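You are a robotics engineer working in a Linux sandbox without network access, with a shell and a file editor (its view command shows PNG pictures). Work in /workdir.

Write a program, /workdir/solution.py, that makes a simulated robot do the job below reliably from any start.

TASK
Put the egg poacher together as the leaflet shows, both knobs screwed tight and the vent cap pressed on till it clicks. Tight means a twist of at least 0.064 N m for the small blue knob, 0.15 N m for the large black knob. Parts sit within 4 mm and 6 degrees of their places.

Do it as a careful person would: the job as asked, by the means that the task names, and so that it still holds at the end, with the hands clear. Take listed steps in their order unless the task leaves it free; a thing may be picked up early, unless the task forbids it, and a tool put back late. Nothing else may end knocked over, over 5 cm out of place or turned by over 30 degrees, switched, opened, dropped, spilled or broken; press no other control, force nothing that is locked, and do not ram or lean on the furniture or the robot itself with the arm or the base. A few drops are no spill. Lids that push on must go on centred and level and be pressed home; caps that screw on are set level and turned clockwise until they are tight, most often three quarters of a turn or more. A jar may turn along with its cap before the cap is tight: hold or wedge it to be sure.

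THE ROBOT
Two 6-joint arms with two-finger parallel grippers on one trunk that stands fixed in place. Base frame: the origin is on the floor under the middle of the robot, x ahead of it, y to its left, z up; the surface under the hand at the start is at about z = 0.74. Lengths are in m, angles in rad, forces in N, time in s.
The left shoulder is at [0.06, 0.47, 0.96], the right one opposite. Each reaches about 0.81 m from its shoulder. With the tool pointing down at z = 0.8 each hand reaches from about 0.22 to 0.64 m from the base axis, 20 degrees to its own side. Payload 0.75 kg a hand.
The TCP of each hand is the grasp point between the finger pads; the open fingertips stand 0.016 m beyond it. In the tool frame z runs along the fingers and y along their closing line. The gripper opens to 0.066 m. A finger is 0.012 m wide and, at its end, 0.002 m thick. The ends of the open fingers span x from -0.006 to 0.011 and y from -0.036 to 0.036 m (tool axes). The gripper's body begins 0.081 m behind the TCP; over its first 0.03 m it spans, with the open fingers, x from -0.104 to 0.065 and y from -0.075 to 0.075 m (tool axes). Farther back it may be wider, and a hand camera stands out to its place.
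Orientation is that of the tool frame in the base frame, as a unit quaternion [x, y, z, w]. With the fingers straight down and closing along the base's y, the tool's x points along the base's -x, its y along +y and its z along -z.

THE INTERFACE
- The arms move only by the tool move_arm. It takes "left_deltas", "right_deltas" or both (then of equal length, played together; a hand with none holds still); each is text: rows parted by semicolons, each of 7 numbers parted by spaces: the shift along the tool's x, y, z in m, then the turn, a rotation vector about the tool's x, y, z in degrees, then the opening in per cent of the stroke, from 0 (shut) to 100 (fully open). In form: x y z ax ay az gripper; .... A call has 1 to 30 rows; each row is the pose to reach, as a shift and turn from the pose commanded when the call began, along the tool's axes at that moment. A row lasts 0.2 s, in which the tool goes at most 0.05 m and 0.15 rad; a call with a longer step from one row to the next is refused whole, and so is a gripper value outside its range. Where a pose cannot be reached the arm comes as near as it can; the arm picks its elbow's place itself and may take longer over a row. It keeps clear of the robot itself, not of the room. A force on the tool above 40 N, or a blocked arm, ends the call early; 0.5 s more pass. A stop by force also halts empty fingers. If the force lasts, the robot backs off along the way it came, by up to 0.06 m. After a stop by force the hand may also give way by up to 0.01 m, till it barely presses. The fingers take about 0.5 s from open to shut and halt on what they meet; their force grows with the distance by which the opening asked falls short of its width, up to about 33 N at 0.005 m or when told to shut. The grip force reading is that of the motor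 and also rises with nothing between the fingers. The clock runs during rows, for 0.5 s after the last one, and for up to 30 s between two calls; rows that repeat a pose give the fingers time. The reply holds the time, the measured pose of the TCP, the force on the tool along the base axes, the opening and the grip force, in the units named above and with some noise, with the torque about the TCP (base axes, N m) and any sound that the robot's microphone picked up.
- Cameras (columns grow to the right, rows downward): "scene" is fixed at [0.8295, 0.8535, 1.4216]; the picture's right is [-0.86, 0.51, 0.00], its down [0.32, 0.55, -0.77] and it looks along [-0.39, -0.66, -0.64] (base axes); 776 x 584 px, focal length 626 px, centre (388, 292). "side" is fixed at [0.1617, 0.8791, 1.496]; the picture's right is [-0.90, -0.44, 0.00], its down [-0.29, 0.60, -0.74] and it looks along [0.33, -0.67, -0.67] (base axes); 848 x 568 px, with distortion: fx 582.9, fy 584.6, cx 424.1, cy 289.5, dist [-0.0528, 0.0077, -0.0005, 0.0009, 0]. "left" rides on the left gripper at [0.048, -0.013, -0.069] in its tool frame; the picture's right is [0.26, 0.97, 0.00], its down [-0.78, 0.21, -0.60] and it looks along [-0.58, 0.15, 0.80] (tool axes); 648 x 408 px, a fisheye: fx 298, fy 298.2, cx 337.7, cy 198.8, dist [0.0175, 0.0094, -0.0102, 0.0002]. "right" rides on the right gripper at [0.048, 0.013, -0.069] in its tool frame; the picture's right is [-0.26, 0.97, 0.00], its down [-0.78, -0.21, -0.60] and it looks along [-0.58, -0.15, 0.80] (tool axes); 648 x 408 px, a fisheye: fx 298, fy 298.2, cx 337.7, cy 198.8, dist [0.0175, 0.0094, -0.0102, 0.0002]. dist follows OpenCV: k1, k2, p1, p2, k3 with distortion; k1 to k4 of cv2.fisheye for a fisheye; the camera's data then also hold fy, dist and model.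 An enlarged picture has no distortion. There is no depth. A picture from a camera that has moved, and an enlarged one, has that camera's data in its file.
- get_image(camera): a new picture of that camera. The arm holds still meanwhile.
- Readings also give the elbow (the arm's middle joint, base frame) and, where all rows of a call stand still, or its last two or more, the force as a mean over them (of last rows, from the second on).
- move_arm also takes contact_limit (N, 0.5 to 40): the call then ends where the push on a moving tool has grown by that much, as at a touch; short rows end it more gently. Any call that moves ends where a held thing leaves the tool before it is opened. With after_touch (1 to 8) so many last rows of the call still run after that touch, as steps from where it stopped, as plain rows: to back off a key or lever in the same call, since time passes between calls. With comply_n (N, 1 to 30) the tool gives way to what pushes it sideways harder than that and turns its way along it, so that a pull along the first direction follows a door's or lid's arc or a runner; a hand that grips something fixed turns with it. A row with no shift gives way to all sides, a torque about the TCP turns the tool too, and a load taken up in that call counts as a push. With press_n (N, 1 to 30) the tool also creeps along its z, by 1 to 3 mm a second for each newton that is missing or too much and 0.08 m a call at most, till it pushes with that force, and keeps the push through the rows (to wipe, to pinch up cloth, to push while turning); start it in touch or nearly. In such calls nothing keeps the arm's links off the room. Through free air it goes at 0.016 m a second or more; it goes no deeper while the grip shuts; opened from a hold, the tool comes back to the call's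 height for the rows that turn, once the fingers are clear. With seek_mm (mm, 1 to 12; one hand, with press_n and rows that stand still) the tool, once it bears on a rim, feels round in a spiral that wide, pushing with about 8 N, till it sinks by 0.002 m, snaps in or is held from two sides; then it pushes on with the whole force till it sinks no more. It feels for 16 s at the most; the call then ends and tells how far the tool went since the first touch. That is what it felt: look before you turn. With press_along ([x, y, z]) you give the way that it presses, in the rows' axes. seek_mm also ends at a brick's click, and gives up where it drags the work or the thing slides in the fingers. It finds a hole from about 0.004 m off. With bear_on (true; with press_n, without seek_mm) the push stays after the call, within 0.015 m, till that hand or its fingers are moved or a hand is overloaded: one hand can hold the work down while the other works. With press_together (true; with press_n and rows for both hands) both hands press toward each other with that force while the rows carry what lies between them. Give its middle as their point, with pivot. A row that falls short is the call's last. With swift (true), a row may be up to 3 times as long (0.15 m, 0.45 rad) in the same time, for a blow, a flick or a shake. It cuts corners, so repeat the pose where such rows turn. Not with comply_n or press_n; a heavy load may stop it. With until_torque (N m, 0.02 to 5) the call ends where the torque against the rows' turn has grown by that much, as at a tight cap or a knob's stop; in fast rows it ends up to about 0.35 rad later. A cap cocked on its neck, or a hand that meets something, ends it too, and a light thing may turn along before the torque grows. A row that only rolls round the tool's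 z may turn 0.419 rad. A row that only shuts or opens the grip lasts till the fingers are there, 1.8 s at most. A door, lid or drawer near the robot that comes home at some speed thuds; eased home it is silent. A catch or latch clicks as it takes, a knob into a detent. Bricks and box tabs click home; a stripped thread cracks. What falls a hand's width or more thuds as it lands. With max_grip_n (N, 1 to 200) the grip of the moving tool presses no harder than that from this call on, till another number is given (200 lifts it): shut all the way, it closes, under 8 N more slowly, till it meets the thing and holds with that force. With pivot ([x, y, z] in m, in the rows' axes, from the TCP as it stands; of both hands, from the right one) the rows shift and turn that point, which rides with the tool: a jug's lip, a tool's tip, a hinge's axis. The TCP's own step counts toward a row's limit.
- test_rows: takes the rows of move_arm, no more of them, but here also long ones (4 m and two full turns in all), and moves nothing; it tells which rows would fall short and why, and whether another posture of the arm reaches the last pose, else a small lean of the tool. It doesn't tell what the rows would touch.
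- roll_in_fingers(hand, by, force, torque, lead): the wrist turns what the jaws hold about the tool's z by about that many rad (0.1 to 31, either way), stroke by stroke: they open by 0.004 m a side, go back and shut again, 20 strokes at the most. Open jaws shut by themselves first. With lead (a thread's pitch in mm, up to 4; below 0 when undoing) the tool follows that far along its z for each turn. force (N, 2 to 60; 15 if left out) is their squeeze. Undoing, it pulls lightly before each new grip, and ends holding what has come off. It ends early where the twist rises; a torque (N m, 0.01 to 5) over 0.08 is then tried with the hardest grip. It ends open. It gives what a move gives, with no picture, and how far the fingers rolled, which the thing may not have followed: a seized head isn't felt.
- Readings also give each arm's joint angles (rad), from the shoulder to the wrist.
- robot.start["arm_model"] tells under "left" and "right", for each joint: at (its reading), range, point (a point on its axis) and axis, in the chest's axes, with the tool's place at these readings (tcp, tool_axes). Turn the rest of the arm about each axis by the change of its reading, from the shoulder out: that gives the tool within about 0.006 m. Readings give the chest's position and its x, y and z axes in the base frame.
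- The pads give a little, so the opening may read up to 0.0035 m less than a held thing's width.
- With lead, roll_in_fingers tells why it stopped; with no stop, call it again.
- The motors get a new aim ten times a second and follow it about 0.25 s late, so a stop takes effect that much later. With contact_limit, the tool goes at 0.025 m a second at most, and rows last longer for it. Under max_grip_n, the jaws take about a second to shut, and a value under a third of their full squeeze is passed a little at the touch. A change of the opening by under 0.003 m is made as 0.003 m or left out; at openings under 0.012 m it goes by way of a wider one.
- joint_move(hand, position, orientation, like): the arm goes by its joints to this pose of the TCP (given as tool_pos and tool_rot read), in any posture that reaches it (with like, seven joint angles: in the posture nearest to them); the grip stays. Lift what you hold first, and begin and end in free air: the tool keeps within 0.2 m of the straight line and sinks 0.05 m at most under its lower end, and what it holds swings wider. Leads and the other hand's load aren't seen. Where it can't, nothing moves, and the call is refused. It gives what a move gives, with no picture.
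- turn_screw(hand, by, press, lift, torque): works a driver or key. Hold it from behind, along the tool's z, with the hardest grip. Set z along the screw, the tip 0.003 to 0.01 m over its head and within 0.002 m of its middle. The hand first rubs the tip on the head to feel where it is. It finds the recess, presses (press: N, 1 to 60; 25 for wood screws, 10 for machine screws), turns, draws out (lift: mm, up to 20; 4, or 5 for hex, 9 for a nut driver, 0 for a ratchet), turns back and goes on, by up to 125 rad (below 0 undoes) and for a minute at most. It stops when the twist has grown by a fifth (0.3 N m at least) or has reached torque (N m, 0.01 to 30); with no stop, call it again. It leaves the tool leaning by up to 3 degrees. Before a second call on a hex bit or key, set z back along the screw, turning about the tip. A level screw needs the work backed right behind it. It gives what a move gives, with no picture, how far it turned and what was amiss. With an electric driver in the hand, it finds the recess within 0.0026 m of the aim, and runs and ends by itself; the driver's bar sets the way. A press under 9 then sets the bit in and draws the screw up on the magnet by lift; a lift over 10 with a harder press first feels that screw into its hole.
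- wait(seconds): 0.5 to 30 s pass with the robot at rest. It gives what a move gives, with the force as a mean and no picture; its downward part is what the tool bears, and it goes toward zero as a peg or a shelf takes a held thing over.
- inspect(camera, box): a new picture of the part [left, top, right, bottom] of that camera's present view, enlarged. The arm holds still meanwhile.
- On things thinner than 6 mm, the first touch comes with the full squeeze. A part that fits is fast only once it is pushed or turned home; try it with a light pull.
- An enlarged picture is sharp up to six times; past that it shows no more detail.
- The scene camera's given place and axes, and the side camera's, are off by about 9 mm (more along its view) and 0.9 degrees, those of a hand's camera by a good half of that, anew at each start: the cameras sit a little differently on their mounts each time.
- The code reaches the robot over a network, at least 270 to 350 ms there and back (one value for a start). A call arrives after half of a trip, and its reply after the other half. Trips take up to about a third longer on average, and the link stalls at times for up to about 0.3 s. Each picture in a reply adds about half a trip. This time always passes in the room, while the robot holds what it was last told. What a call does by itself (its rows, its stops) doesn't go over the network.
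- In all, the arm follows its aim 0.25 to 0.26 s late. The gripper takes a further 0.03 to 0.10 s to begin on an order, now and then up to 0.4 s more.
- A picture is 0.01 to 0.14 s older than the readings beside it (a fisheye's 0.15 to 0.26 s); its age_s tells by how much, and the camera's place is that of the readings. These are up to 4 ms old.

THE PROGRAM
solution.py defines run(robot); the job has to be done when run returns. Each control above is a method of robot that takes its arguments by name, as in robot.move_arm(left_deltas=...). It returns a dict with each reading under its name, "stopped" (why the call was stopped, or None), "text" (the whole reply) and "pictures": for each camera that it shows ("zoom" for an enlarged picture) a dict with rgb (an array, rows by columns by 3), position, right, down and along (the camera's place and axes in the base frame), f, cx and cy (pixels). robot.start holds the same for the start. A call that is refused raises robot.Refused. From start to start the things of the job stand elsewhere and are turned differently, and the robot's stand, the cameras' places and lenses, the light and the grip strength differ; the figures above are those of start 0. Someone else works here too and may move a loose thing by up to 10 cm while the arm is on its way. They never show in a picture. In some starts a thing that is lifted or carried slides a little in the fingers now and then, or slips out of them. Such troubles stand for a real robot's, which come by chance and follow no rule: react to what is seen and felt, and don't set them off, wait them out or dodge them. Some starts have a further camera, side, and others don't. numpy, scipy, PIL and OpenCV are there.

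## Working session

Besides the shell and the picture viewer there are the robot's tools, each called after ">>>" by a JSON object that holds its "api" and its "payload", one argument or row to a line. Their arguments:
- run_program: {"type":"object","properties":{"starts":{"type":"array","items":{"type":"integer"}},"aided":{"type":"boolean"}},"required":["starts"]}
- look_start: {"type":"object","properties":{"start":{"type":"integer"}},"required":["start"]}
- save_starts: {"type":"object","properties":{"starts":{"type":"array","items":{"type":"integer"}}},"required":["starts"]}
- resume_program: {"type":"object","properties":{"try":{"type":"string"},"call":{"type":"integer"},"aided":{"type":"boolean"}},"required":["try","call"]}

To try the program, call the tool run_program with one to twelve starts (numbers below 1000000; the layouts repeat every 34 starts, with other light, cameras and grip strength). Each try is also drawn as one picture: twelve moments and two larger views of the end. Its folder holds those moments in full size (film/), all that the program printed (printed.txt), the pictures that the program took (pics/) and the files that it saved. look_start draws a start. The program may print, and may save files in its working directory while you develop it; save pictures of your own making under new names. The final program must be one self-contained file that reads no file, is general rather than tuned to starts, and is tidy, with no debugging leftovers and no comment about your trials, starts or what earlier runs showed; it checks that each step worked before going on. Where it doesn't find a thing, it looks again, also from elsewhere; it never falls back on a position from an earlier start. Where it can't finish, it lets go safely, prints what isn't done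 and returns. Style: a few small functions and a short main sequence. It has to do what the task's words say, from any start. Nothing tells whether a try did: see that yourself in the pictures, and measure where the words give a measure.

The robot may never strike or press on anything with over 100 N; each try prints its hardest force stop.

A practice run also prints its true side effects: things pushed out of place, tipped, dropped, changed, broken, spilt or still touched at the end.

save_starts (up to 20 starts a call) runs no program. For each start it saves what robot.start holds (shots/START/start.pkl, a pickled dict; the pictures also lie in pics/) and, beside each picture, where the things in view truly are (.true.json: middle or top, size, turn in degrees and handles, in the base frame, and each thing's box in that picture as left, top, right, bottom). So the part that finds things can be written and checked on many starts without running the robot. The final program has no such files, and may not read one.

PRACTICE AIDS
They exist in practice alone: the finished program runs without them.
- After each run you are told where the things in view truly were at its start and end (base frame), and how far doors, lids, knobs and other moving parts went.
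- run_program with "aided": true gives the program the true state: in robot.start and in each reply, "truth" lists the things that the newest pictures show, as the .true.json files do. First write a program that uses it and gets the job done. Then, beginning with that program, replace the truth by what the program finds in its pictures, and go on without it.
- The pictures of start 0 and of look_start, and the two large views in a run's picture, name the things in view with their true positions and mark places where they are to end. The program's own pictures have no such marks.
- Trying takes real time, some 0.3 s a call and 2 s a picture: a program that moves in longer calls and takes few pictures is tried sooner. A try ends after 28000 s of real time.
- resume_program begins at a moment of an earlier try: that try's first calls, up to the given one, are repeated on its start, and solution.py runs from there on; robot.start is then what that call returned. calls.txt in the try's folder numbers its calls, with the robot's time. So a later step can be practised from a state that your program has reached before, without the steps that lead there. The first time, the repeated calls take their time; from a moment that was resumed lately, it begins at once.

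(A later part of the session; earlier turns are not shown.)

```bash
cd /workdir; ls; ls runs | tail -20; wc -l src/*; cat src/a_head.py
```

```text
dev
pics
runs
shots
solution.py
src
start0
022_start181
022_start183
022_start186
022_start191
022_start193
022_start202
023_start0
024_start1
025_start186
025_start191
025_start205
025_start206
025_start207
025_start209
025_start211
025_start212
025_start213
025_start214
025_start216
025_start217
  153 src/a_head.py
  362 src/b_vision.py
  335 src/c_arm.py
  349 src/d_bench.py
  280 src/e_handling.py
  441 src/f_task.py
   18 src/g_run.py
 1938 total
"""Assemble the egg poacher as its leaflet shows.

The pan is drawn to where both hands can work upright. Every part is found and
steered by the hand cameras, which calibrate the arms on the large round parts.
Lengths are in m, except in the part tables, which are in mm.
"""
from dataclasses import dataclass

import cv2
import numpy as np
from scipy.ndimage import gaussian_filter1d, maximum_filter1d
from scipy.spatial import ConvexHull
from scipy.spatial.transform import Rotation

MM, DEG = 0.001, np.pi / 180
TABLE = 0.74
AREA = np.array([[0.17, -0.85], [0.83, 0.85]])
UP = np.array([0.0, 0.0, 1.0])
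DOWN = np.diag([-1.0, 1.0, -1.0])
STROKE = 0.066

# Contrasts across an outline: weights of the steps in red, green and blue, and of the step's size.
METAL, RIM, BOSS, PALE = (1.6, 0, -1, 0), (1.6, 0, -1.6, 0), (3, -6, 3, 0.4), (0.1, 0.3, 0.7, 0)
DARK, BLACK = (-0.33, -0.33, -0.33, 0), (0.6, -0.3, -1.2, 0)
YELLOW, RED, BLUE = (0.6, 0.2, -0.8, 0), (0.9, -0.5, -0.4, 0), (-1.3, 0, 1.3, 0)


@dataclass(frozen=True, eq=False)
class Part:
    """A round part: rings of (radius, height), a colour contrast that marks it, and details.

    Holes and discs are (x, y, radius, low, high, colour); lobes make an outline rough.
    """
    name: str
    rings: tuple
    colour: tuple
    height: float
    count: int = 1
    holes: tuple = ()
    discs: tuple = ()
    period: float = 0
    rough: float = 0

    @property
    def radius(self):
        return max(r for r, _ in self.rings) * MM

    @property
    def waist(self):
        return np.mean([z for r, z in self.rings if r * MM == self.radius]) * MM

    def lowest(self, tilt):
        """The height of its lowest point over its origin when it is tilted by this angle."""
        return min(z * np.cos(tilt) - r * np.sin(tilt) for r, z in ((0, 0), *self.rings)) * MM


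CUP_HOLES = tuple((56 * np.cos(a), 56 * np.sin(a), 32, 0, 2.5, METAL) for a in np.arange(45, 360, 90) * DEG)
LID_BOSSES = ((0, 0, 7, 54, 54, BOSS), (56, 0, 10, 48.5, 48.5, BOSS))
PAN = Part("pan", ((104, 62),), RIM, 62, period=360 * DEG)
CARRIER = Part("carrier", ((98, 1), (98, 2.5)), METAL, 22.5, holes=CUP_HOLES, period=90 * DEG)
LID = Part("lid", ((104, 10.5),), RIM, 62, discs=LID_BOSSES, period=360 * DEG)
CUP = Part("cup", ((17, 0), (25, 8), (35, 26), (35, 29)), YELLOW, 49, count=4,
           holes=((0, 0, 28.4, 29, 29, PALE),), period=360 * DEG)
COLLAR = Part("collar", ((25, 0), (25, 7.3), (24.3, 8)), BLACK, 8)
BLUE_KNOB = Part("blue knob", ((8.5, 0), (11.6, 7), (11.6, 18.7), (9.8, 21)), BLUE, 21, rough=0.7)
BLACK_KNOB = Part("black knob", ((11, 0), (17.1, 14), (17.1, 26.5), (14.9, 29)), BLACK, 29, rough=0.8)
CAP = Part("vent cap", ((9, 0), (9, 15), (6.8, 16.8)), RED, 17)
VENT = Part("vent", ((10, 42.5), (10, 48.5)), BOSS, 56.5, discs=((0, 0, 10, 48.5, 48.5, BOSS),), rough=0.7)
LARGE = (PAN, CARRIER, LID)
SMALL = (CUP, COLLAR, BLUE_KNOB, BLACK_KNOB, CAP)
TIPPY = (BLUE_KNOB, BLACK_KNOB, CAP)


class Failure(Exception):
    """A step that could not be done."""


# ---------------------------------------------------------------- geometry

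def rot(vector):
    return cv2.Rodrigues(np.asarray(vector, float))[0]


def rotvec(matrix):
    return Rotation.from_matrix(matrix).as_rotvec()


def frame(position, axes=np.eye(3)):
    pose = np.eye(4)
    pose[:3, :3], pose[:3, 3] = axes, position
    return pose


def upright(xy, z, yaw=0.0):
    return frame([xy[0], xy[1], z], rot(yaw * UP))


def tilted(yaw, tilt):
    return rot(yaw * UP) @ rot([0, tilt, 0])


def resting(part, xy, yaw, tilt, level=TABLE):
    """The pose of a part that rests at a level with its waist over `xy` and its axis tilted toward `yaw`."""
    return frame(np.r_[xy, level - part.lowest(tilt)] - heading(yaw) * np.sin(tilt) * part.waist, tilted(yaw, tilt))


def lifted(pose, height):
    return frame(pose[:3, 3] + height * UP, pose[:3, :3])


def backed(pose, distance):
    return pose @ frame(-distance * UP)


def inverse(pose):
    return frame(-pose[:3, :3].T @ pose[:3, 3], pose[:3, :3].T)


def apply(pose, points):
    return points @ pose[:3, :3].T + pose[:3, 3]


def nudged(pose, twist):
    return frame(pose[:3, 3] + twist[:3], rot(twist[3:]) @ pose[:3, :3])


def twist_between(pose, goal):
    return np.r_[goal[:3, 3] - pose[:3, 3], rotvec(goal[:3, :3] @ pose[:3, :3].T)]


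def shift_matrix(lever):
    """Maps a twist to the same motion about a point that lies `lever` away."""
    matrix = np.eye(6)
    matrix[:3, 3:] = np.cross(lever, np.eye(3))
    return matrix


def heading(angle):
    return np.stack([np.cos(angle), np.sin(angle), 0 * angle], -1)


def bearing(vector):
    return np.arctan2(vector[1], vector[0])


def wrap(angle, period=2 * np.pi):
    return (angle + period / 2) % period - period / 2


def norm(vector):
    return np.linalg.norm(vector, axis=-1)
```

```bash
cd /workdir; cat src/b_vision.py
```

```text
# ---------------------------------------------------------------- vision

YAWS = np.arange(0, 360, 3) * DEG


class View:
    """A hand-camera picture with its colours scaled so that the table is white."""

    def __init__(self, picture, white):
        self.lens = picture
        self.rgb = cv2.GaussianBlur(picture["rgb"].astype(np.float32), (0, 0), 0.8) / white
        self.free = (cv2.blur(picture["rgb"], (5, 5)).max(2) > 8).astype(np.uint8)
        self.free = cv2.erode(self.free, np.ones((7, 7)), borderValue=0)
        self.camera = np.eye(4)
        self.spread = np.zeros((6, 6))

    def pixels(self, points):
        lens, ray = self.lens, apply(inverse(self.camera), points)
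        off_axis = np.hypot(ray[..., 0], ray[..., 1]) + 1e-12
        angle = np.minimum(np.arctan2(off_axis, ray[..., 2]), 1.5)
        scale = angle * np.polyval([*lens["dist"][::-1], 1], angle ** 2) / off_axis
        return ray[..., :2] * scale[..., None] * [lens["f"], lens["fy"]] + [lens["cx"] - 0.5, lens["cy"] - 0.5]

    def sample(self, pixels, image=None):
        image = self.rgb if image is None else image
        return cv2.remap(image, pixels.astype(np.float32), None, cv2.INTER_LINEAR)

    def colours(self, points):
        """The colours at a table of points, and which of them show."""
        pixels = self.pixels(points)
        return self.sample(pixels), self.sample(pixels, self.free)

    def hide_part(self, part, pose):
        around = heading(np.arange(0, 360, 15) * DEG)
        rings = (*part.rings, (part.rings[-1][0], part.height))
        self.hide(apply(pose, np.vstack([r * around + z * UP for r, z in rings]) * MM))

    def hide(self, points, margin=5):
        """Ignore the part of the picture that the hull of these points covers."""
        hull = cv2.convexHull(self.pixels(points).round().astype(np.int32))
        cv2.fillConvexPoly(self.free, hull, 0)
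        cv2.polylines(self.free, [hull], True, 0, 2 * margin)


def circle_edges(rings, colour, eye, count, centre=(0, 0), hole=False):
    """Points, tangents and colours of the silhouette of stacked rings; the part lies to their left."""
    rings, centre = np.array(rings) * MM, np.r_[centre, 0] * MM
    out = heading(np.linspace(0, 2 * np.pi, count, endpoint=False))
    scale = eye[2] / (eye[2] - rings[:, 1])
    support = (rings[:, 0] + (out @ (centre - eye))[:, None]) * scale
    ring = rings[support.argmin(1) if hole else support.argmax(1)]
    points = centre + out * ring[:, :1] + UP * ring[:, 1:]
    return points, np.cross(UP, out) * (-1 if hole else 1), np.tile(colour, (count, 1))


def hull_edges(rings, colour, eye, count):
    """The same for stacked rings that are seen from the side or from below."""
    points = np.vstack([r * heading(YAWS[::2]) + z * UP for r, z in rings]) * MM
    back, across = eye / norm(eye), np.linalg.svd(eye[None])[2][1]
    flat = (points - eye) @ np.c_[across, np.cross(back, across)] / ((eye - points) @ back)[:, None]
    corners = ConvexHull(flat).vertices
    corners = np.r_[corners, corners[0]]
    length = np.r_[0, np.cumsum(norm(np.diff(flat[corners], axis=0)))]
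    border = np.transpose([np.interp(np.linspace(0, length[-1], 2 * count + 1), length, axis) for axis in points[corners].T])
    tangents = np.diff(border[::2], axis=0)
    return border[1::2], tangents / norm(tangents)[:, None], np.tile(colour, (count, 1))


def outline(part, view, pose, rings=True, details=True):
    """A part's edges as this view sees them, in the part's frame."""
    eye = apply(inverse(pose), view.camera[:3, 3])
    colour = DARK if part.colour is BLACK and pose[2, 3] > TABLE + 0.04 else part.colour
    silhouette = hull_edges if part in TIPPY and eye[2] < 0.5 * norm(eye) else circle_edges
    edges = [silhouette(part.rings, colour, eye, 120 if part in LARGE else 48)] * rings
    for x, y, r, low, high, colour in (part.holes + part.discs) * details:
        edges.append(circle_edges(((r, low), (r, high)), colour, eye, 28, (x, y), bool(part.holes)))
    return [np.vstack(column) for column in zip(*edges)]


def edge_profiles(view, edges, pose, reach, grain=1.0):
    """Contrast across each edge point at offsets up to `reach` grains of so many px, and the offsets' Jacobian."""
    points, tangents = apply(pose, edges[0]), edges[1] @ pose[:3, :3].T
    at = view.pixels(points)
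    along = view.pixels(points + 1e-5 * tangents) - at
    along /= norm(along)[:, None] + 1e-12
    normal = along[:, ::-1] * [-1, 1]
    slope = np.stack([((view.pixels(points + 1e-5 * axis) - at) * normal).sum(1) for axis in np.eye(3)], 1) / 1e-5
    jacobian = np.hstack([slope, np.cross(points - pose[:3, 3], slope)]) / grain
    line = at[:, None] + grain * np.arange(-reach - 1.5, reach + 1.6, 0.5)[:, None] * normal[:, None]
    rgb = np.mean([view.sample(line + grain * side * along[:, None]) for side in (-1.5, 0, 1.5)], 0)
    step = rgb[:, :-6] - rgb[:, 6:]
    contrast = (np.dstack([step, norm(step)]) * edges[2][:, None]).sum(2)
    free = view.sample(line, view.free)[:, 3:-3] > 0
    return contrast * free, jacobian, free[:, 2 * reach]


def search_twist(contrast, jacobian, start, spread, rng):
    """The twist within the prior that puts the most edge points on a contrast."""
    reach = contrast.shape[1] // 2
    evidence = np.clip(contrast / 0.2, 0, 1)
    weight, rows = np.linalg.inv(spread), np.arange(len(jacobian))
    scatter = np.linalg.inv(weight + jacobian.T @ jacobian / len(rows) * (4 / reach) ** 2)
    best = np.zeros(6)
    for blur in reach * np.array([0.2, 0.14, 0.1, 0.07, 0.05, 0.03, 0.02]):
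        table = gaussian_filter1d(maximum_filter1d(evidence, int(blur) + 1), blur / 2 + 0.5)
        table[:, [0, -1]] = 0
        trials = best + rng.standard_normal((600, 6)) @ np.linalg.cholesky(scatter).T
        column = np.clip(np.rint(2 * trials @ jacobian.T) + reach, 0, 2 * reach).astype(int)
        score = table[rows, column].sum(1) - ((trials + start) @ weight * (trials + start)).sum(1) / 2
        elite = trials[np.argsort(score)[-20:]]
        best, scatter = elite[-8:].mean(0), np.cov(elite.T) + 0.15 * scatter
    return best


@dataclass
class Fit:
    """Where a part was seen, how surely, and the share of its outline that showed and matched."""
    pose: np.ndarray
    spread: np.ndarray
    shown: float
    match: float
    distance: float

    @property
    def xy(self):
        return self.pose[:2, 3]

    @property
    def yaw(self):
        return bearing(self.pose[:, 0])

    @property
    def quality(self):
        return self.match ** 2 * self.shown * 0.25 / max(self.distance, 0.25)


def fit_edges(view, model, guess, spread, reach, rough=0.0):
    """Fit model(pose) -> edges, which are true within `rough`, to the picture from a guess with this covariance."""
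    pose, rng = guess, np.random.default_rng(0)
    grain = max(1, rough * view.lens["f"] / norm(guess[:3, 3] - view.camera[:3, 3]))
    reach = max(4, int(reach / grain))
    while reach > 3:
        contrast, jacobian, _ = edge_profiles(view, model(pose), pose, reach, grain)
        pose = nudged(pose, search_twist(contrast, jacobian, twist_between(guess, pose), spread, rng))
        reach //= 3
    weight, offsets = np.linalg.inv(spread), np.arange(-3, 3.1, 0.5)
    for softness in (1.5, 1.0, 0.7, 0.6):
        contrast, jacobian, shown = edge_profiles(view, model(pose), pose, 3, grain)
        peak = contrast[:, 1:-1].argmax(1) + 1
        before, top, after = (contrast[np.arange(len(peak)), peak + k] for k in (-1, 0, 1))
        miss = offsets[peak] + (after - before) / (4 * (2 * top - before - after) + 1e-9)
        found = (top > 0.05) & (top >= after) & (top >= before) & (before * after > 0)
        miss = np.where(found, miss, 0)
        trust = found * np.clip(top / 0.15, 0, 1) / (1 + (miss / softness) ** 2) ** 2
        normal = jacobian.T * trust @ jacobian + weight
        pull = jacobian.T @ (trust * miss) - weight @ twist_between(guess, pose)
        pose = nudged(pose, np.linalg.solve(normal, pull))
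    match = (trust * shown).sum() / (shown.sum() + 1e-9)
    return Fit(pose, np.linalg.inv(normal), shown.mean(), match, norm(pose[:3, 3] - view.camera[:3, 3]))


def fit_part(view, part, guess, slack, details=True, doubt=0):
    """Fit a part that lies within about `slack` of the guess, as high and as tilted but for a covariance of doubt."""
    shift = shift_matrix(guess[:3, 3] - view.camera[:3, 3])
    spread = shift @ view.spread @ shift.T + np.diag([slack, slack, MM, 0.004, 0.004, 0.1]) ** 2 + doubt
    blur = 2.5 * np.sqrt(slack ** 2 + spread[2, 2] / 2) * view.lens["f"] / norm(guess[:3, 3] - view.camera[:3, 3])
    return fit_edges(view, lambda pose: outline(part, view, pose, True, details), guess, spread, min(blur, 30), part.rough * MM)


def likeness(part, rgb):
    """How much each colour looks like the part (0 to 1)."""
    red, green, blue = np.moveaxis(np.log(rgb + 0.03), -1, 0)
    warmth, tint, light = red - blue, green - (red + blue) / 2, rgb.mean(-1)
    metal = ((warmth + 0.02) / 0.08, (0.02 - tint) / 0.015)
    black = ((0.85 - light) / 0.3 + np.maximum(warmth, 0) / 0.2, (0.8 - abs(warmth)) / 0.3)
    tests = {
        PAN: metal, CARRIER: metal, COLLAR: black, BLACK_KNOB: black,
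        CUP: ((green - blue) / 0.5, (warmth - 0.3) / 0.5),
        CAP: ((red - green - 0.1) / 0.5, -tint / 0.15),
        BLUE_KNOB: ((-warmth - 0.2) / 0.25, (light - 0.15) / 0.1),
        LID: ((tint + 0.012) / 0.02, (0.17 - abs(warmth - 0.18)) / 0.04)}
    return np.clip(np.minimum(*tests[part]), 0, 1)


def candidates(view, part, box, height):
    """Places in the box that a ring of the part's contrast surrounds."""
    cell = min(part.radius / 4, 4 * MM)
    span = int(1.5 * part.radius / cell)
    axes = [np.arange(low - span * cell, high + (span + 1) * cell, cell) for low, high in box.T]
    grid = np.stack(np.broadcast_arrays(*np.ix_(*axes), height + part.waist), -1)
    pixels = view.pixels(grid)
    level = view.rgb @ np.float32(METAL[:3]) * 4 if part in LARGE else likeness(part, view.rgb)
    slope = np.array(np.gradient(cv2.GaussianBlur(view.sample(pixels, level), (0, 0), 0.8)))
    slope *= cv2.erode(view.sample(pixels, view.free), np.ones((3, 3))) / (np.hypot(*slope) + 0.12)
    offset = np.mgrid[-span:span + 1, -span:span + 1] * cell
    ring = np.exp(-((np.hypot(*offset) - part.radius) / (1.4 * cell)) ** 2)
    score = sum(cv2.filter2D(slope[k], -1, -offset[k] / part.radius * ring / ring.sum()) for k in (0, 1))
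    score, grid = score[span:-span, span:-span], grid[span:-span, span:-span]
    peaks = (score == cv2.dilate(score, np.ones((span, span)))) & (score > 0.12) & (norm(grid - view.camera[:3, 3]) < 0.6)
    return grid[peaks][np.argsort(-score[peaks])][:part.count + 2, :2]


def filling(view, part, pose):
    """How well the colours inside the outline suit the part."""
    shares = (0.2, 0.93) if part is CARRIER else (0.5, 0.7)
    points = np.multiply.outer(shares, heading(np.arange(0, 360, 15) * DEG)) * part.radius + UP * part.waist
    rgb, free = view.colours(apply(pose, points))
    return (likeness(part, rgb) * free).sum() / (free.sum() + 1)


def spun(points):
    """The points at each of the trial yaws."""
    return np.array([points @ rot(-yaw * UP) for yaw in YAWS])


def detail_votes(view, part, origin):
    """For each yaw, how well the part's holes or discs lie on contrasts."""
    points, tangents, colours = outline(part, view, frame(origin), rings=False)
    edges = np.vstack(spun(points)), np.vstack(spun(tangents)), np.tile(colours, (len(YAWS), 1))
    contrast, _, shown = edge_profiles(view, edges, frame(origin), 2)
    evidence = np.where(shown, np.clip(contrast.max(1) / 0.2, 0, 1) - 0.3, 0).reshape(len(YAWS), -1)
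    return (evidence - np.median(evidence, 0)).mean(1) * 2


def handle_votes(view, origin):
    """For each yaw, how much the picture shows a grey bar, less blue than its sides, where the pan's handle would be."""
    axis = origin + spun(np.array([[x, 0, 40] for x in range(130, 240, 8)]) * MM)
    across = np.cross(heading(YAWS)[:, None], view.camera[:3, 3] - axis)
    across /= norm(across)[..., None]
    rgb, free = map(np.array, zip(*(view.colours(axis + offset * MM * across) for offset in (-5, 5, -19, 19))))
    blueness = np.log(rgb + 0.05) @ [-0.9, 0.3, 0.7]
    ridge = np.clip((blueness[2:] - blueness[:2]).min(0) / 0.08, -0.5, 1) - 0.25
    return (np.where(likeness(CUP, rgb[:2]).max(0) < 0.2, ridge, -0.5) * free.min(0)).mean(1)


def tab_votes(view, origin):
    """For each yaw, how well the picture suits a cup's tab there: steps at its sides, yellow beyond the flange."""
    eye = view.camera[:3, 3] - origin

    def on_flange(spots):
        local = spun(np.array(spots) * MM)
        return eye + (local - eye) * (eye[2] - 29 * MM) / (eye[2] - local[..., 2:])

    profile = [(31.5, z) for z in range(30, 47, 4)] + [(30.5, 48), (32.5, 48)]
    sides = on_flange([[x, y, z] for y in (-9, 9) for x, z in profile])
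    turn = max(norm(eye) / 6.3, 0.048) * UP
    (one, one_free), (other, other_free) = (view.colours(origin + sides @ rot(side * turn)) for side in (-1, 1))
    steps = np.clip(norm(one - other) / (0.075 * norm(one + other) + 0.02), 0, 1) - 0.25
    face = on_flange([[31.5, y, z] for y in np.arange(-7.5, 8, 2.5) for z in (39, 44, 48)])
    rgb, free = view.colours(origin + face)
    yellow = (norm(face[..., :2]) > 36.5 * MM) * (likeness(CUP, rgb) - 0.5)
    return (steps * one_free * other_free).mean(1) + (yellow * free).mean(1)


def vent_votes(view, origin):
    """For each yaw, how well the picture suits the lid's vent there: an even disc unlike the glass and its stub."""
    middle = origin + spun(np.array([[56, 0, 48.5]]) * MM)
    around = heading(np.arange(0, 360, 22.5) * DEG)
    stub = np.vstack([1.5 * around[::4] + z * UP for z in (1, 4, 7)])
    disc, disc_free = view.colours(middle + 7.5 * MM * around)
    own = np.median(disc, 1, keepdims=True)

    def unlike(spots, usual):
        rgb, free = view.colours(middle + spots * MM)
        difference = norm((rgb - own) @ np.array([[0.2, -1.5, 1.2], [0.2, 3, 0], [0.2, -1.5, -1.2]]))
        return ((np.clip(difference / 0.15, 0, 1) - usual) * free).mean(1)

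    glassy = np.clip(np.log(own[:, 0] + 0.03) @ [-0.5, 1, -0.5] / 0.03, -0.3, 1)
    votes = unlike(12.5 * around, 0.5) - unlike(7.5 * around, 0.2) + 0.6 * unlike(stub, 0.5) - (1 + glassy) / 2
    return maximum_filter1d((votes + detail_votes(view, LID, origin)) * disc_free.mean(1), 3, mode="wrap").clip(-0.1)


def yaw_votes(view, part, origin):
    if part is CARRIER:
        return detail_votes(view, part, origin)
    return {CUP: tab_votes, LID: vent_votes, PAN: handle_votes}[part](view, origin)


def elected(votes):
    """The yaw that the votes point to."""
    smooth = gaussian_filter1d(votes, 1.5, mode="wrap")
    near = abs(wrap(YAWS - YAWS[smooth.argmax()])) < 20 * DEG
    floor = 0.6 * smooth.max() + 0.4 * smooth[near].min()
    return bearing(near * np.maximum(smooth - floor, 0) @ heading(YAWS))


def end_vote(view, part, pose):
    """How well the end that faces the camera suits the pose (-1 to 1): the foot has a bore, the top has none."""
    eye = apply(inverse(pose), view.camera[:3, 3])
    points = np.multiply.outer((1.5, 6.3), heading(YAWS[::10])) + UP * (part.height if eye[2] > 0 else 0)
    inner, outer = view.colours(apply(pose, points * MM))[0].mean((1, 2)) + 0.02
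    return np.clip(abs(np.log(outer / inner)) / 0.15 - 1, -1, 1) * np.clip(-3 * eye[2] / norm(eye), -1, 1)


def fit_views(views, part, pose, doubt):
    """Fit a part to several views in turn; returns its pose and how well that suits them."""
    merit, shown, slack = 0, 0, 5 * MM
    for view in views:
        fit = fit_part(view, part, pose, slack, part is CUP, doubt)
        pose, doubt, slack = fit.pose, fit.spread, MM / 2
        merit += fit.match * fit.shown * (1 + 0.4 * end_vote(view, part, pose) * (part in TIPPY))
        shown += fit.shown
    return pose, merit / max(shown, 2)


def find(view, part, box=AREA, height=TABLE, bare=True):
    """Well-matching fits of the part standing inside the box, best first. A bare part shows its own colour."""
    fits = []
    for xy in candidates(view, part, box, height):
        if bare and filling(view, part, upright(xy, height)) < 0.2:
            continue
        fit = fit_part(view, part, upright(xy, height), 8 * MM if part in LARGE else 4 * MM, part in SMALL)
        if part in (CARRIER, LID):
            yaw = elected(yaw_votes(view, part, fit.pose[:3, 3]))
            fit = fit_part(view, part, upright(fit.xy, height, yaw), 3 * MM)
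        fresh = all(norm(fit.xy - other.xy) > part.radius for other in fits)
        if fresh and fit.match > 0.25 and fit.shown > 0.45 and (not bare or filling(view, part, fit.pose) + fit.match / 3 > 0.45):
            fits.append(fit)
    return sorted(fits, key=lambda fit: -fit.match)


def find_large(view):
    """The pan, carrier and lid as far as this view shows them clearly."""
    found = {}
    fits = [(part, fit) for part in LARGE for fit in find(view, part)[:1] if fit.match > 0.4]
    for part, fit in sorted(fits, key=lambda pair: -pair[1].match):
        if all(norm(fit.xy - other.xy) > 0.16 for other in found.values()):
            found[part] = fit
    return found


def bare_table(view, points):
    """Which of these points show the table's own colour."""
    rgb, free = view.colours(points)
    red, green, blue = np.moveaxis(np.log(rgb + 0.03), -1, 0)
    return (abs(red - blue + 0.04) < 0.15) & (abs(green - (red + blue) / 2) < 0.04) & (green > -0.7) & (free > 0)


def credit(view, part, fit):
    """How much a fit counts, by its outline, its colours and the bare table round it."""
    around = np.r_[fit.xy, TABLE] + np.multiply.outer(part.radius + np.array([0.008, 0.018]), heading(YAWS[::5]))
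    return fit.quality * filling(view, part, fit.pose) * (0.1 + bare_table(view, around).mean())


def finger_corners(opening, side, length):
    """A finger's cross-section at this distance behind its tip, in the tool frame."""
    tip = np.array([[-1.4, 0, 15.8], [8.4, 0, 15.8], [8.4, 1.9, 15.8], [-1.4, 1.9, 15.8]]) * MM
    taper = np.array([[-0.35, 0.093, -1], [0.2, 0.093, -1], [0.203, 0.425, -1], [-0.2, 0.425, -1]])
    return (tip + length * taper + [0, opening / 2, 0]) * [1, side, 1]


def finger_edges(opening):
    """The fingers' silhouette as the hand camera sees it."""
    points, tangents = [], []
    for side in (-1, 1):
        tip, root = finger_corners(opening, side, 0), finger_corners(opening, side, 0.03)
        for start, end, count in ((root[0], tip[0], 14), (tip[0], tip[1], 8), (tip[2], root[2], 14)):
            points.append(np.linspace(start, end, count + 4)[2:-2])
            tangents.append(np.tile(side * (start - end) / norm(end - start), (count, 1)))
    return np.vstack(points), np.vstack(tangents), np.tile(DARK, (len(np.vstack(points)), 1))
```

```bash
cd /workdir; cat src/d_bench.py
```

```text
# ---------------------------------------------------------------- the things on the table

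SURVEY = ((0.33, 0.36, 0), (0.28, 0.10, 0), (0.44, 0.15, -20), (0.50, 0.30, -70),
          (0.54, 0.30, 20), (0.45, 0.35, 90), (0.52, 0.50, 20))
PARKING = (0.33, 0.45, 0)
RELIEF = {  # x, y, radius, top (mm)
    PAN: [(102 * np.cos(yaw), 102 * np.sin(yaw), 4, 62) for yaw in YAWS], CARRIER: [(0, 0, 8, 22.5)],
    CUP: [(0, 0, 35, 29), (31.5, 0, 9, 49)], LID: [(0, 0, 60, 34), (0, 0, 7, 62), (56, 0, 10, 56.5)]}


@dataclass(eq=False)
class Thing:
    """A part as last seen. `moves` counts its moves, for it is a landmark only while it stays put."""
    part: Part
    pose: np.ndarray
    level: float = TABLE
    votes: np.ndarray = 0.0
    moves: int = 0
    fitted: bool = False

    @property
    def xy(self):
        return self.pose[:2, 3]

    @property
    def yaw(self):
        return bearing(self.pose[:, 0])

    @property
    def place(self):
        return self.xy, self.level, self.yaw

    @property
    def top(self):
        return self.level + self.part.height * MM

    @property
    def aloft(self):
        return self.level > TABLE + 0.01

    @property
    def askew(self):
        return self.pose[2, 2] < 0.999

    @property
    def tumbled(self):
        return self.part in TIPPY and self.pose[2, 2] < 0.7

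    @property
    def landmark(self):
        return self.part.name, self.moves

    @property
    def footprint(self):
        """Upright cylinders (x, y, radius, top) that enclose it."""
        handle = [[*apply(self.pose, np.array([r * MM, 0, 0]))[:2], 0.016, self.top] for r in range(115, 240, 15)]
        return np.array([[*self.xy, self.part.radius, self.top]] + handle * (self.part is PAN))

    @property
    def relief(self):
        """Cylinders for only what stands out of it, between which the fingers may reach."""
        tops = [[*apply(self.pose, np.array([x, y, 0]) * MM)[:2], r * MM, self.level + z * MM] for x, y, r, z in RELIEF.get(self.part, ())]
        return np.vstack([*tops, self.footprint[bool(tops):]])

    def moved_to(self, xy, level, yaw):
        """Expect it at a new place, and turned about like this."""
        self.pose, self.level, self.moves = upright(xy, level, yaw), level, self.moves + 1
        firmness = 5 if self.fitted or self.part is PAN else 0.25
        self.votes = 0.02 * np.cos(YAWS - yaw) ** 15 - firmness * (abs(wrap(YAWS - yaw)) > 30 * DEG)

    def vote(self, view):
        """Let a view have its say on which way the thing is turned."""
        if self.part.period:
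            nearness = min(1, 0.25 / norm(self.pose[:3, 3] - view.camera[:3, 3]))
            self.votes = self.votes + yaw_votes(view, self.part, self.pose[:3, 3]) * nearness ** 2
            if self.votes.max() > 0.06:
                self.pose = upright(self.xy, self.pose[2, 3], elected(self.votes))

    def update(self, view, fit):
        if self.askew:
            self.pose = fit.pose
            return
        self.pose = upright(fit.xy, fit.pose[2, 3], self.yaw)
        self.vote(view)
        if self.part is CARRIER and abs(wrap(fit.yaw - self.yaw, CARRIER.period)) < 3 * DEG:
            self.pose = upright(fit.xy, fit.pose[2, 3], fit.yaw)


def gap(cylinders, others):
    """The least free distance between two sets of footprints."""
    return (norm(cylinders[:, None, :2] - others[:, :2]) - cylinders[:, 2:3] - others[:, 2]).min()


def swept(cylinders, shift):
    """The footprints that these pass through on a straight shift."""
    return np.vstack([cylinders + np.r_[share * shift, 0, 0] for share in np.linspace(0, 1, 21)])


class Bench:
    """Both arms and all the parts. `busy` is the arm over the table, `witness` the one that last saw the pan."""

    def __init__(self, robot):
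        self.left, self.right = self.arms = Arm(robot, "left"), Arm(robot, "right")
        self.things, self.busy, self.witness = [], None, None
        self.places, self.room, self.reserved = np.zeros((0, 2)), np.zeros(0), np.zeros((0, 4))

    def __getitem__(self, part):
        return next(thing for thing in self.things if thing.part is part)

    @property
    def stack(self):
        return [thing for thing in self.things if thing.fitted]

    def footprints(self, spared, fine=False):
        return np.vstack([thing.relief if fine else thing.footprint for thing in self.things if thing is not spared])

    def use(self, arm):
        """Park the other arm, so that this one has the table to itself."""
        if self.busy not in (None, arm):
            self.busy.travel(overlook(self.busy, *PARKING), opening=STROKE)
        self.busy = arm
        return arm


def overlook(arm, x, y, yaw):
    side = np.sign(arm.shoulder[1])
    return frame([x, side * y, TABLE + 0.26], rot(side * yaw * DEG * UP) @ rot([0, 10 * DEG, 0]) @ DOWN)


def sweep(bench, arm, turn):
    """Pictures of this arm's half of the table."""
    views = []
    for x, y, yaw in SURVEY:
        bench.use(arm).travel(overlook(arm, x, y, yaw + turn), opening=STROKE)
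        views.append(arm.look())
    return views


def calibrate_on(arm, views):
    for _ in range(2):
        arm.sightings = []
        for view in views:
            for part, fit in find_large(view).items():
                arm.note(view, fit, (part.name, 0), TABLE)
        arm.calibrate()
        for view in views:
            arm.place_view(view)


def identify(views, parts, known=()):
    """Things for these parts, at the places that most views agree on and that nothing else claims."""
    claims, things = [], []
    for part in set(parts):
        seen = [(view, fit) for view in views for fit in find(view, part)]
        for _, first in seen:
            near = [(view, fit) for view, fit in seen if norm(fit.xy - first.xy) < 0.025]
            claims.append((sum(credit(view, part, fit) for view, fit in near), part, near))
    for _, part, near in sorted(claims, key=lambda claim: -claim[0]):
        thing = Thing(part, np.eye(4))
        for view, fit in sorted(near, key=lambda pair: pair[1].quality):
            thing.update(view, fit)
        wanted = sum(other.part is part for other in things) < parts.count(part)
        if wanted and all(gap(thing.footprint[:1], other.footprint) > -0.02 for other in (*known, *things)):
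            things.append(thing)
    return things


def map_table(views, things):
    """Places on the table and how far each lies from its edge or from anything unknown."""
    grid = np.stack(np.broadcast_arrays(*np.ix_(*(np.arange(*span, 0.01) for span in AREA.T)), TABLE), -1)
    table = sum(bare_table(view, grid) for view in views) > 0
    for x, y, radius, _ in np.vstack([thing.footprint for thing in things]):
        table |= norm(grid[..., :2] - [x, y]) < radius + 0.02
    table = cv2.morphologyEx(np.pad(table.astype(np.uint8), 3), cv2.MORPH_CLOSE, np.ones((3, 3)))
    room = cv2.distanceTransform(table, cv2.DIST_L2, 5)[3:-3, 3:-3] * 0.01
    return grid[..., :2].reshape(-1, 2), room.ravel()


def survey(bench):
    """Calibrate both arms and find every part, looking from new stations until none is missing."""
    parts = [part for part in LARGE + SMALL for _ in range(part.count)]
    views = {arm: [] for arm in bench.arms}
    for turn in (0, 30, -30):
        for arm in bench.arms:
            views[arm] += sweep(bench, arm, turn)
            calibrate_on(arm, views[arm])
        bench.things = identify(sum(views.values(), []), parts)
        if len(bench.things) == len(parts):
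            bench.places, bench.room = map_table(sum(views.values(), []), bench.things)
            return
    raise Failure("not all the parts are in sight")


def vicinity(thing, slack):
    return thing.xy + np.array([[-slack], [slack]])


def unclaimed(bench, thing, xy, within=0.025):
    """Whether no other thing that looks like this one is known to stand here."""
    part = thing.part
    return all(norm(xy - other.xy) > within for other in bench.things if norm(other.xy - thing.xy) > 0.02
               and (other.part.colour is part.colour or {part, other.part} <= set(LARGE)))


def sight(bench, arm, thing, view, slack, least=0.15):
    """Update a thing from a view in which it stands within `slack` of where it was; False if too little shows."""
    part, far = thing.part, slack > 0.01
    guess = thing.pose if thing.askew else upright(thing.xy, thing.level, thing.yaw)
    fit = fit_part(view, part, guess, min(slack, 6 * MM), part is CUP or not thing.askew)
    fits = [fit] if fit.match > (0.45 if far or fit.shown < 0.15 else 0.2) and fit.shown > (0.45 if far else least) else []
    if far:
        found = find(view, part, vicinity(thing, slack), thing.level, bare=not (thing.fitted or thing.aloft))
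        fits += [fit for fit in found if unclaimed(bench, thing, fit.xy, max(part.radius, 0.025))]
    if not fits:
        return False
    fit = max(fits, key=lambda fit: fit.match - norm(fit.xy - thing.xy))
    if norm(fit.xy - thing.xy) > 0.02:
        thing.moved_to(fit.xy, thing.level, thing.yaw)
    if part in LARGE and fit.match > 0.4 and not (thing.askew or (part is LID and thing.aloft)):
        seen = inverse(view.camera) @ fit.pose
        arm.note(view, fit, thing.landmark, thing.level)
        arm.calibrate()
        arm.place_view(view)
        fit.pose = view.camera @ seen
    thing.update(view, fit)
    return True


def must_see(bench, arm, thing, view, slack):
    yaw = thing.yaw
    seen = sight(bench, arm, thing, view, slack)
    thing.fitted &= seen
    if not seen or (thing.part in (PAN, CUP) and abs(wrap(thing.yaw - yaw)) > 25 * DEG):
        raise Failure(f"the {thing.part.name} is not as it was")


def shift_stack(bench, shift, spared=None):
    for thing in bench.stack:
        if thing is not spared:
            thing.pose = frame(thing.pose[:3, 3] + np.r_[shift, 0], thing.pose[:3, :3])


def sight_stack(bench, arm, view, slack):
    """Update all that is fitted from the rim of the pan or the lid, then from the collar; False if neither shows."""
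    rim, collar = bench[LID if bench[LID].fitted else PAN], bench[COLLAR]
    for thing in bench.stack:
        if thing.part in SMALL and thing.top > rim.top:
            view.hide_part(thing.part, thing.pose)
    seen = False
    for mark, within, least in [(rim, slack, 0.05)] + [(collar, 2 * MM, 0.35)] * collar.fitted:
        before = mark.xy
        if sight(bench, arm, mark, view, within, least):
            shift_stack(bench, mark.xy - before, spared=mark)
            bench.witness, seen = arm, True
    return seen


def inspect_stack(bench, arm, turn=0):
    """Find the pan anew from above, looking along its handle or swung round by `turn` degrees."""
    pan = bench[PAN]
    yaw = pan.yaw + turn * DEG
    point = np.r_[pan.xy, TABLE + 0.23] - 0.05 * heading(yaw)
    bench.use(arm).travel(arm.raised(arm.reaching(point, yaw), 0), TABLE + 0.21, STROKE)
    view = arm.look()
    if not (sight_stack(bench, arm, view, 6 * MM) or sight_stack(bench, arm, view, 0.13)):
        raise Failure("the pan is not where it was")
    if bench[LID].fitted:
        pan.pose = upright(bench[LID].xy, bench[LID].pose[2, 3] - bench[LID].level + TABLE, pan.yaw)
        pan.vote(view)
    return view


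def look_at(bench, arm, thing, turn):
    """A view of a thing from above, with the camera swung round it by `turn` degrees."""
    yaw, others = bearing(thing.pose[:3, 3] - arm.shoulder) + turn * DEG, bench.footprints(thing)
    highest = others[norm(others[:, :2] - thing.xy) < others[:, 2] + 0.08, 3].max(initial=TABLE)
    height = max(0.17 if thing.part in LARGE else 0.13, highest + 0.08 - thing.level)
    for lean in np.array([0, 10, 20, 30]) * DEG:
        pose = backed(arm.leaning(np.r_[thing.xy, thing.level] - 0.02 * heading(yaw), yaw, lean), height / np.cos(lean))
        if arm.solve(pose) is not None:
            break
    bench.use(arm).travel(arm.raised(pose, 0), max(pose[2, 3], TABLE + 0.17), STROKE)
    return arm.look()


def postures(bench, thing, views):
    """Poses in which a thing might rest, on the table or on others, where two views agree on something like it."""
    part = thing.part
    tilts, around = ([90], YAWS[::5]) if part in TIPPY else ([20, 40] if part is CUP else [15], YAWS[::15])
    attitudes = [(0, 0)] + [(0, np.pi)] * (part in TIPPY) + [(yaw, tilt * DEG) for tilt in tilts for yaw in around]
    for level in TABLE + np.array([0, 15, 40, 65, 90, 115]) * MM:
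        doubt = np.diag([0, 0, 0.01, 0.15, 0.15, 0]) ** 2 * (level > TABLE)
        found = np.vstack([candidates(view, part, vicinity(thing, 0.13), level) for view in views])
        for index, xy in enumerate(found):
            near = norm(found - xy) < 0.012
            if near.sum() > 1 and near.argmax() == index and unclaimed(bench, thing, xy):
                for attitude in attitudes[:None if part in TIPPY or level > TABLE else 1]:
                    yield resting(part, found[near].mean(0), *attitude, level), doubt


def locate(bench, thing, views, least):
    """Find how a thing rests near where it was; False if nothing there matches it by the least merit."""
    part, best, found = thing.part, least, None
    for guess, doubt in postures(bench, thing, views):
        pose, merit = fit_views(views, part, guess, doubt)
        merit *= 0.85 if doubt.any() else 1
        if merit > best and unclaimed(bench, thing, pose[:2, 3]):
            best, found = merit, pose
    if found is None:
        return False
    tilt = np.arccos(np.clip(found[2, 2], -1, 1))
    level = found[2, 3] + part.lowest(tilt)
    thing.moved_to(found[:2, 3], level if level > TABLE + 0.01 else TABLE, thing.yaw)
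    thing.votes = 0.0
    if tilt * part.radius > 3 * MM:
        thing.pose = frame(found[:3, 3], tilted(bearing(found[:, 2]), tilt))
    return True


def examine(bench, thing, place, least):
    """Look for a loose thing from three sides near a place; False if it isn't there."""
    thing.moved_to(*place)
    arm = min(bench.arms, key=lambda arm: norm(thing.xy - arm.shoulder[:2]))
    plain = thing.part in LARGE and not 0.025 < norm(thing.xy - bench[PAN].xy) < 0.2
    views, seen = [], False
    for turn in (0, 70, -70):
        views.append(look_at(bench, arm, thing, turn))
        if plain or thing.part in SMALL:
            seen |= sight(bench, arm, thing, views[-1], 0.13)
    if plain:
        return seen
    return locate(bench, thing, views, least) and sum(sight(bench, arm, thing, view, 3 * MM) for view in views) > 0


def search(bench, thing):
    """Find a loose thing anew: near where it was, else all over the table, else on the pan."""
    last = thing.place
    if examine(bench, thing, last, 0.48):
        return
    views = [view for arm in bench.arms for view in sweep(bench, arm, 15)]
    found = identify(views, [thing.part] * 2, [other for other in bench.things if other is not thing])
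    trials = [(guess.place, 0.42) for guess in found] + [(last, 0.36)]
    if thing.part in SMALL:
        trials.append(((bench[PAN].xy, TABLE, 0), 0.36))
    if not any(examine(bench, thing, *trial) for trial in trials):
        thing.moved_to(*last)
        raise Failure(f"the {thing.part.name} is nowhere in sight")
```

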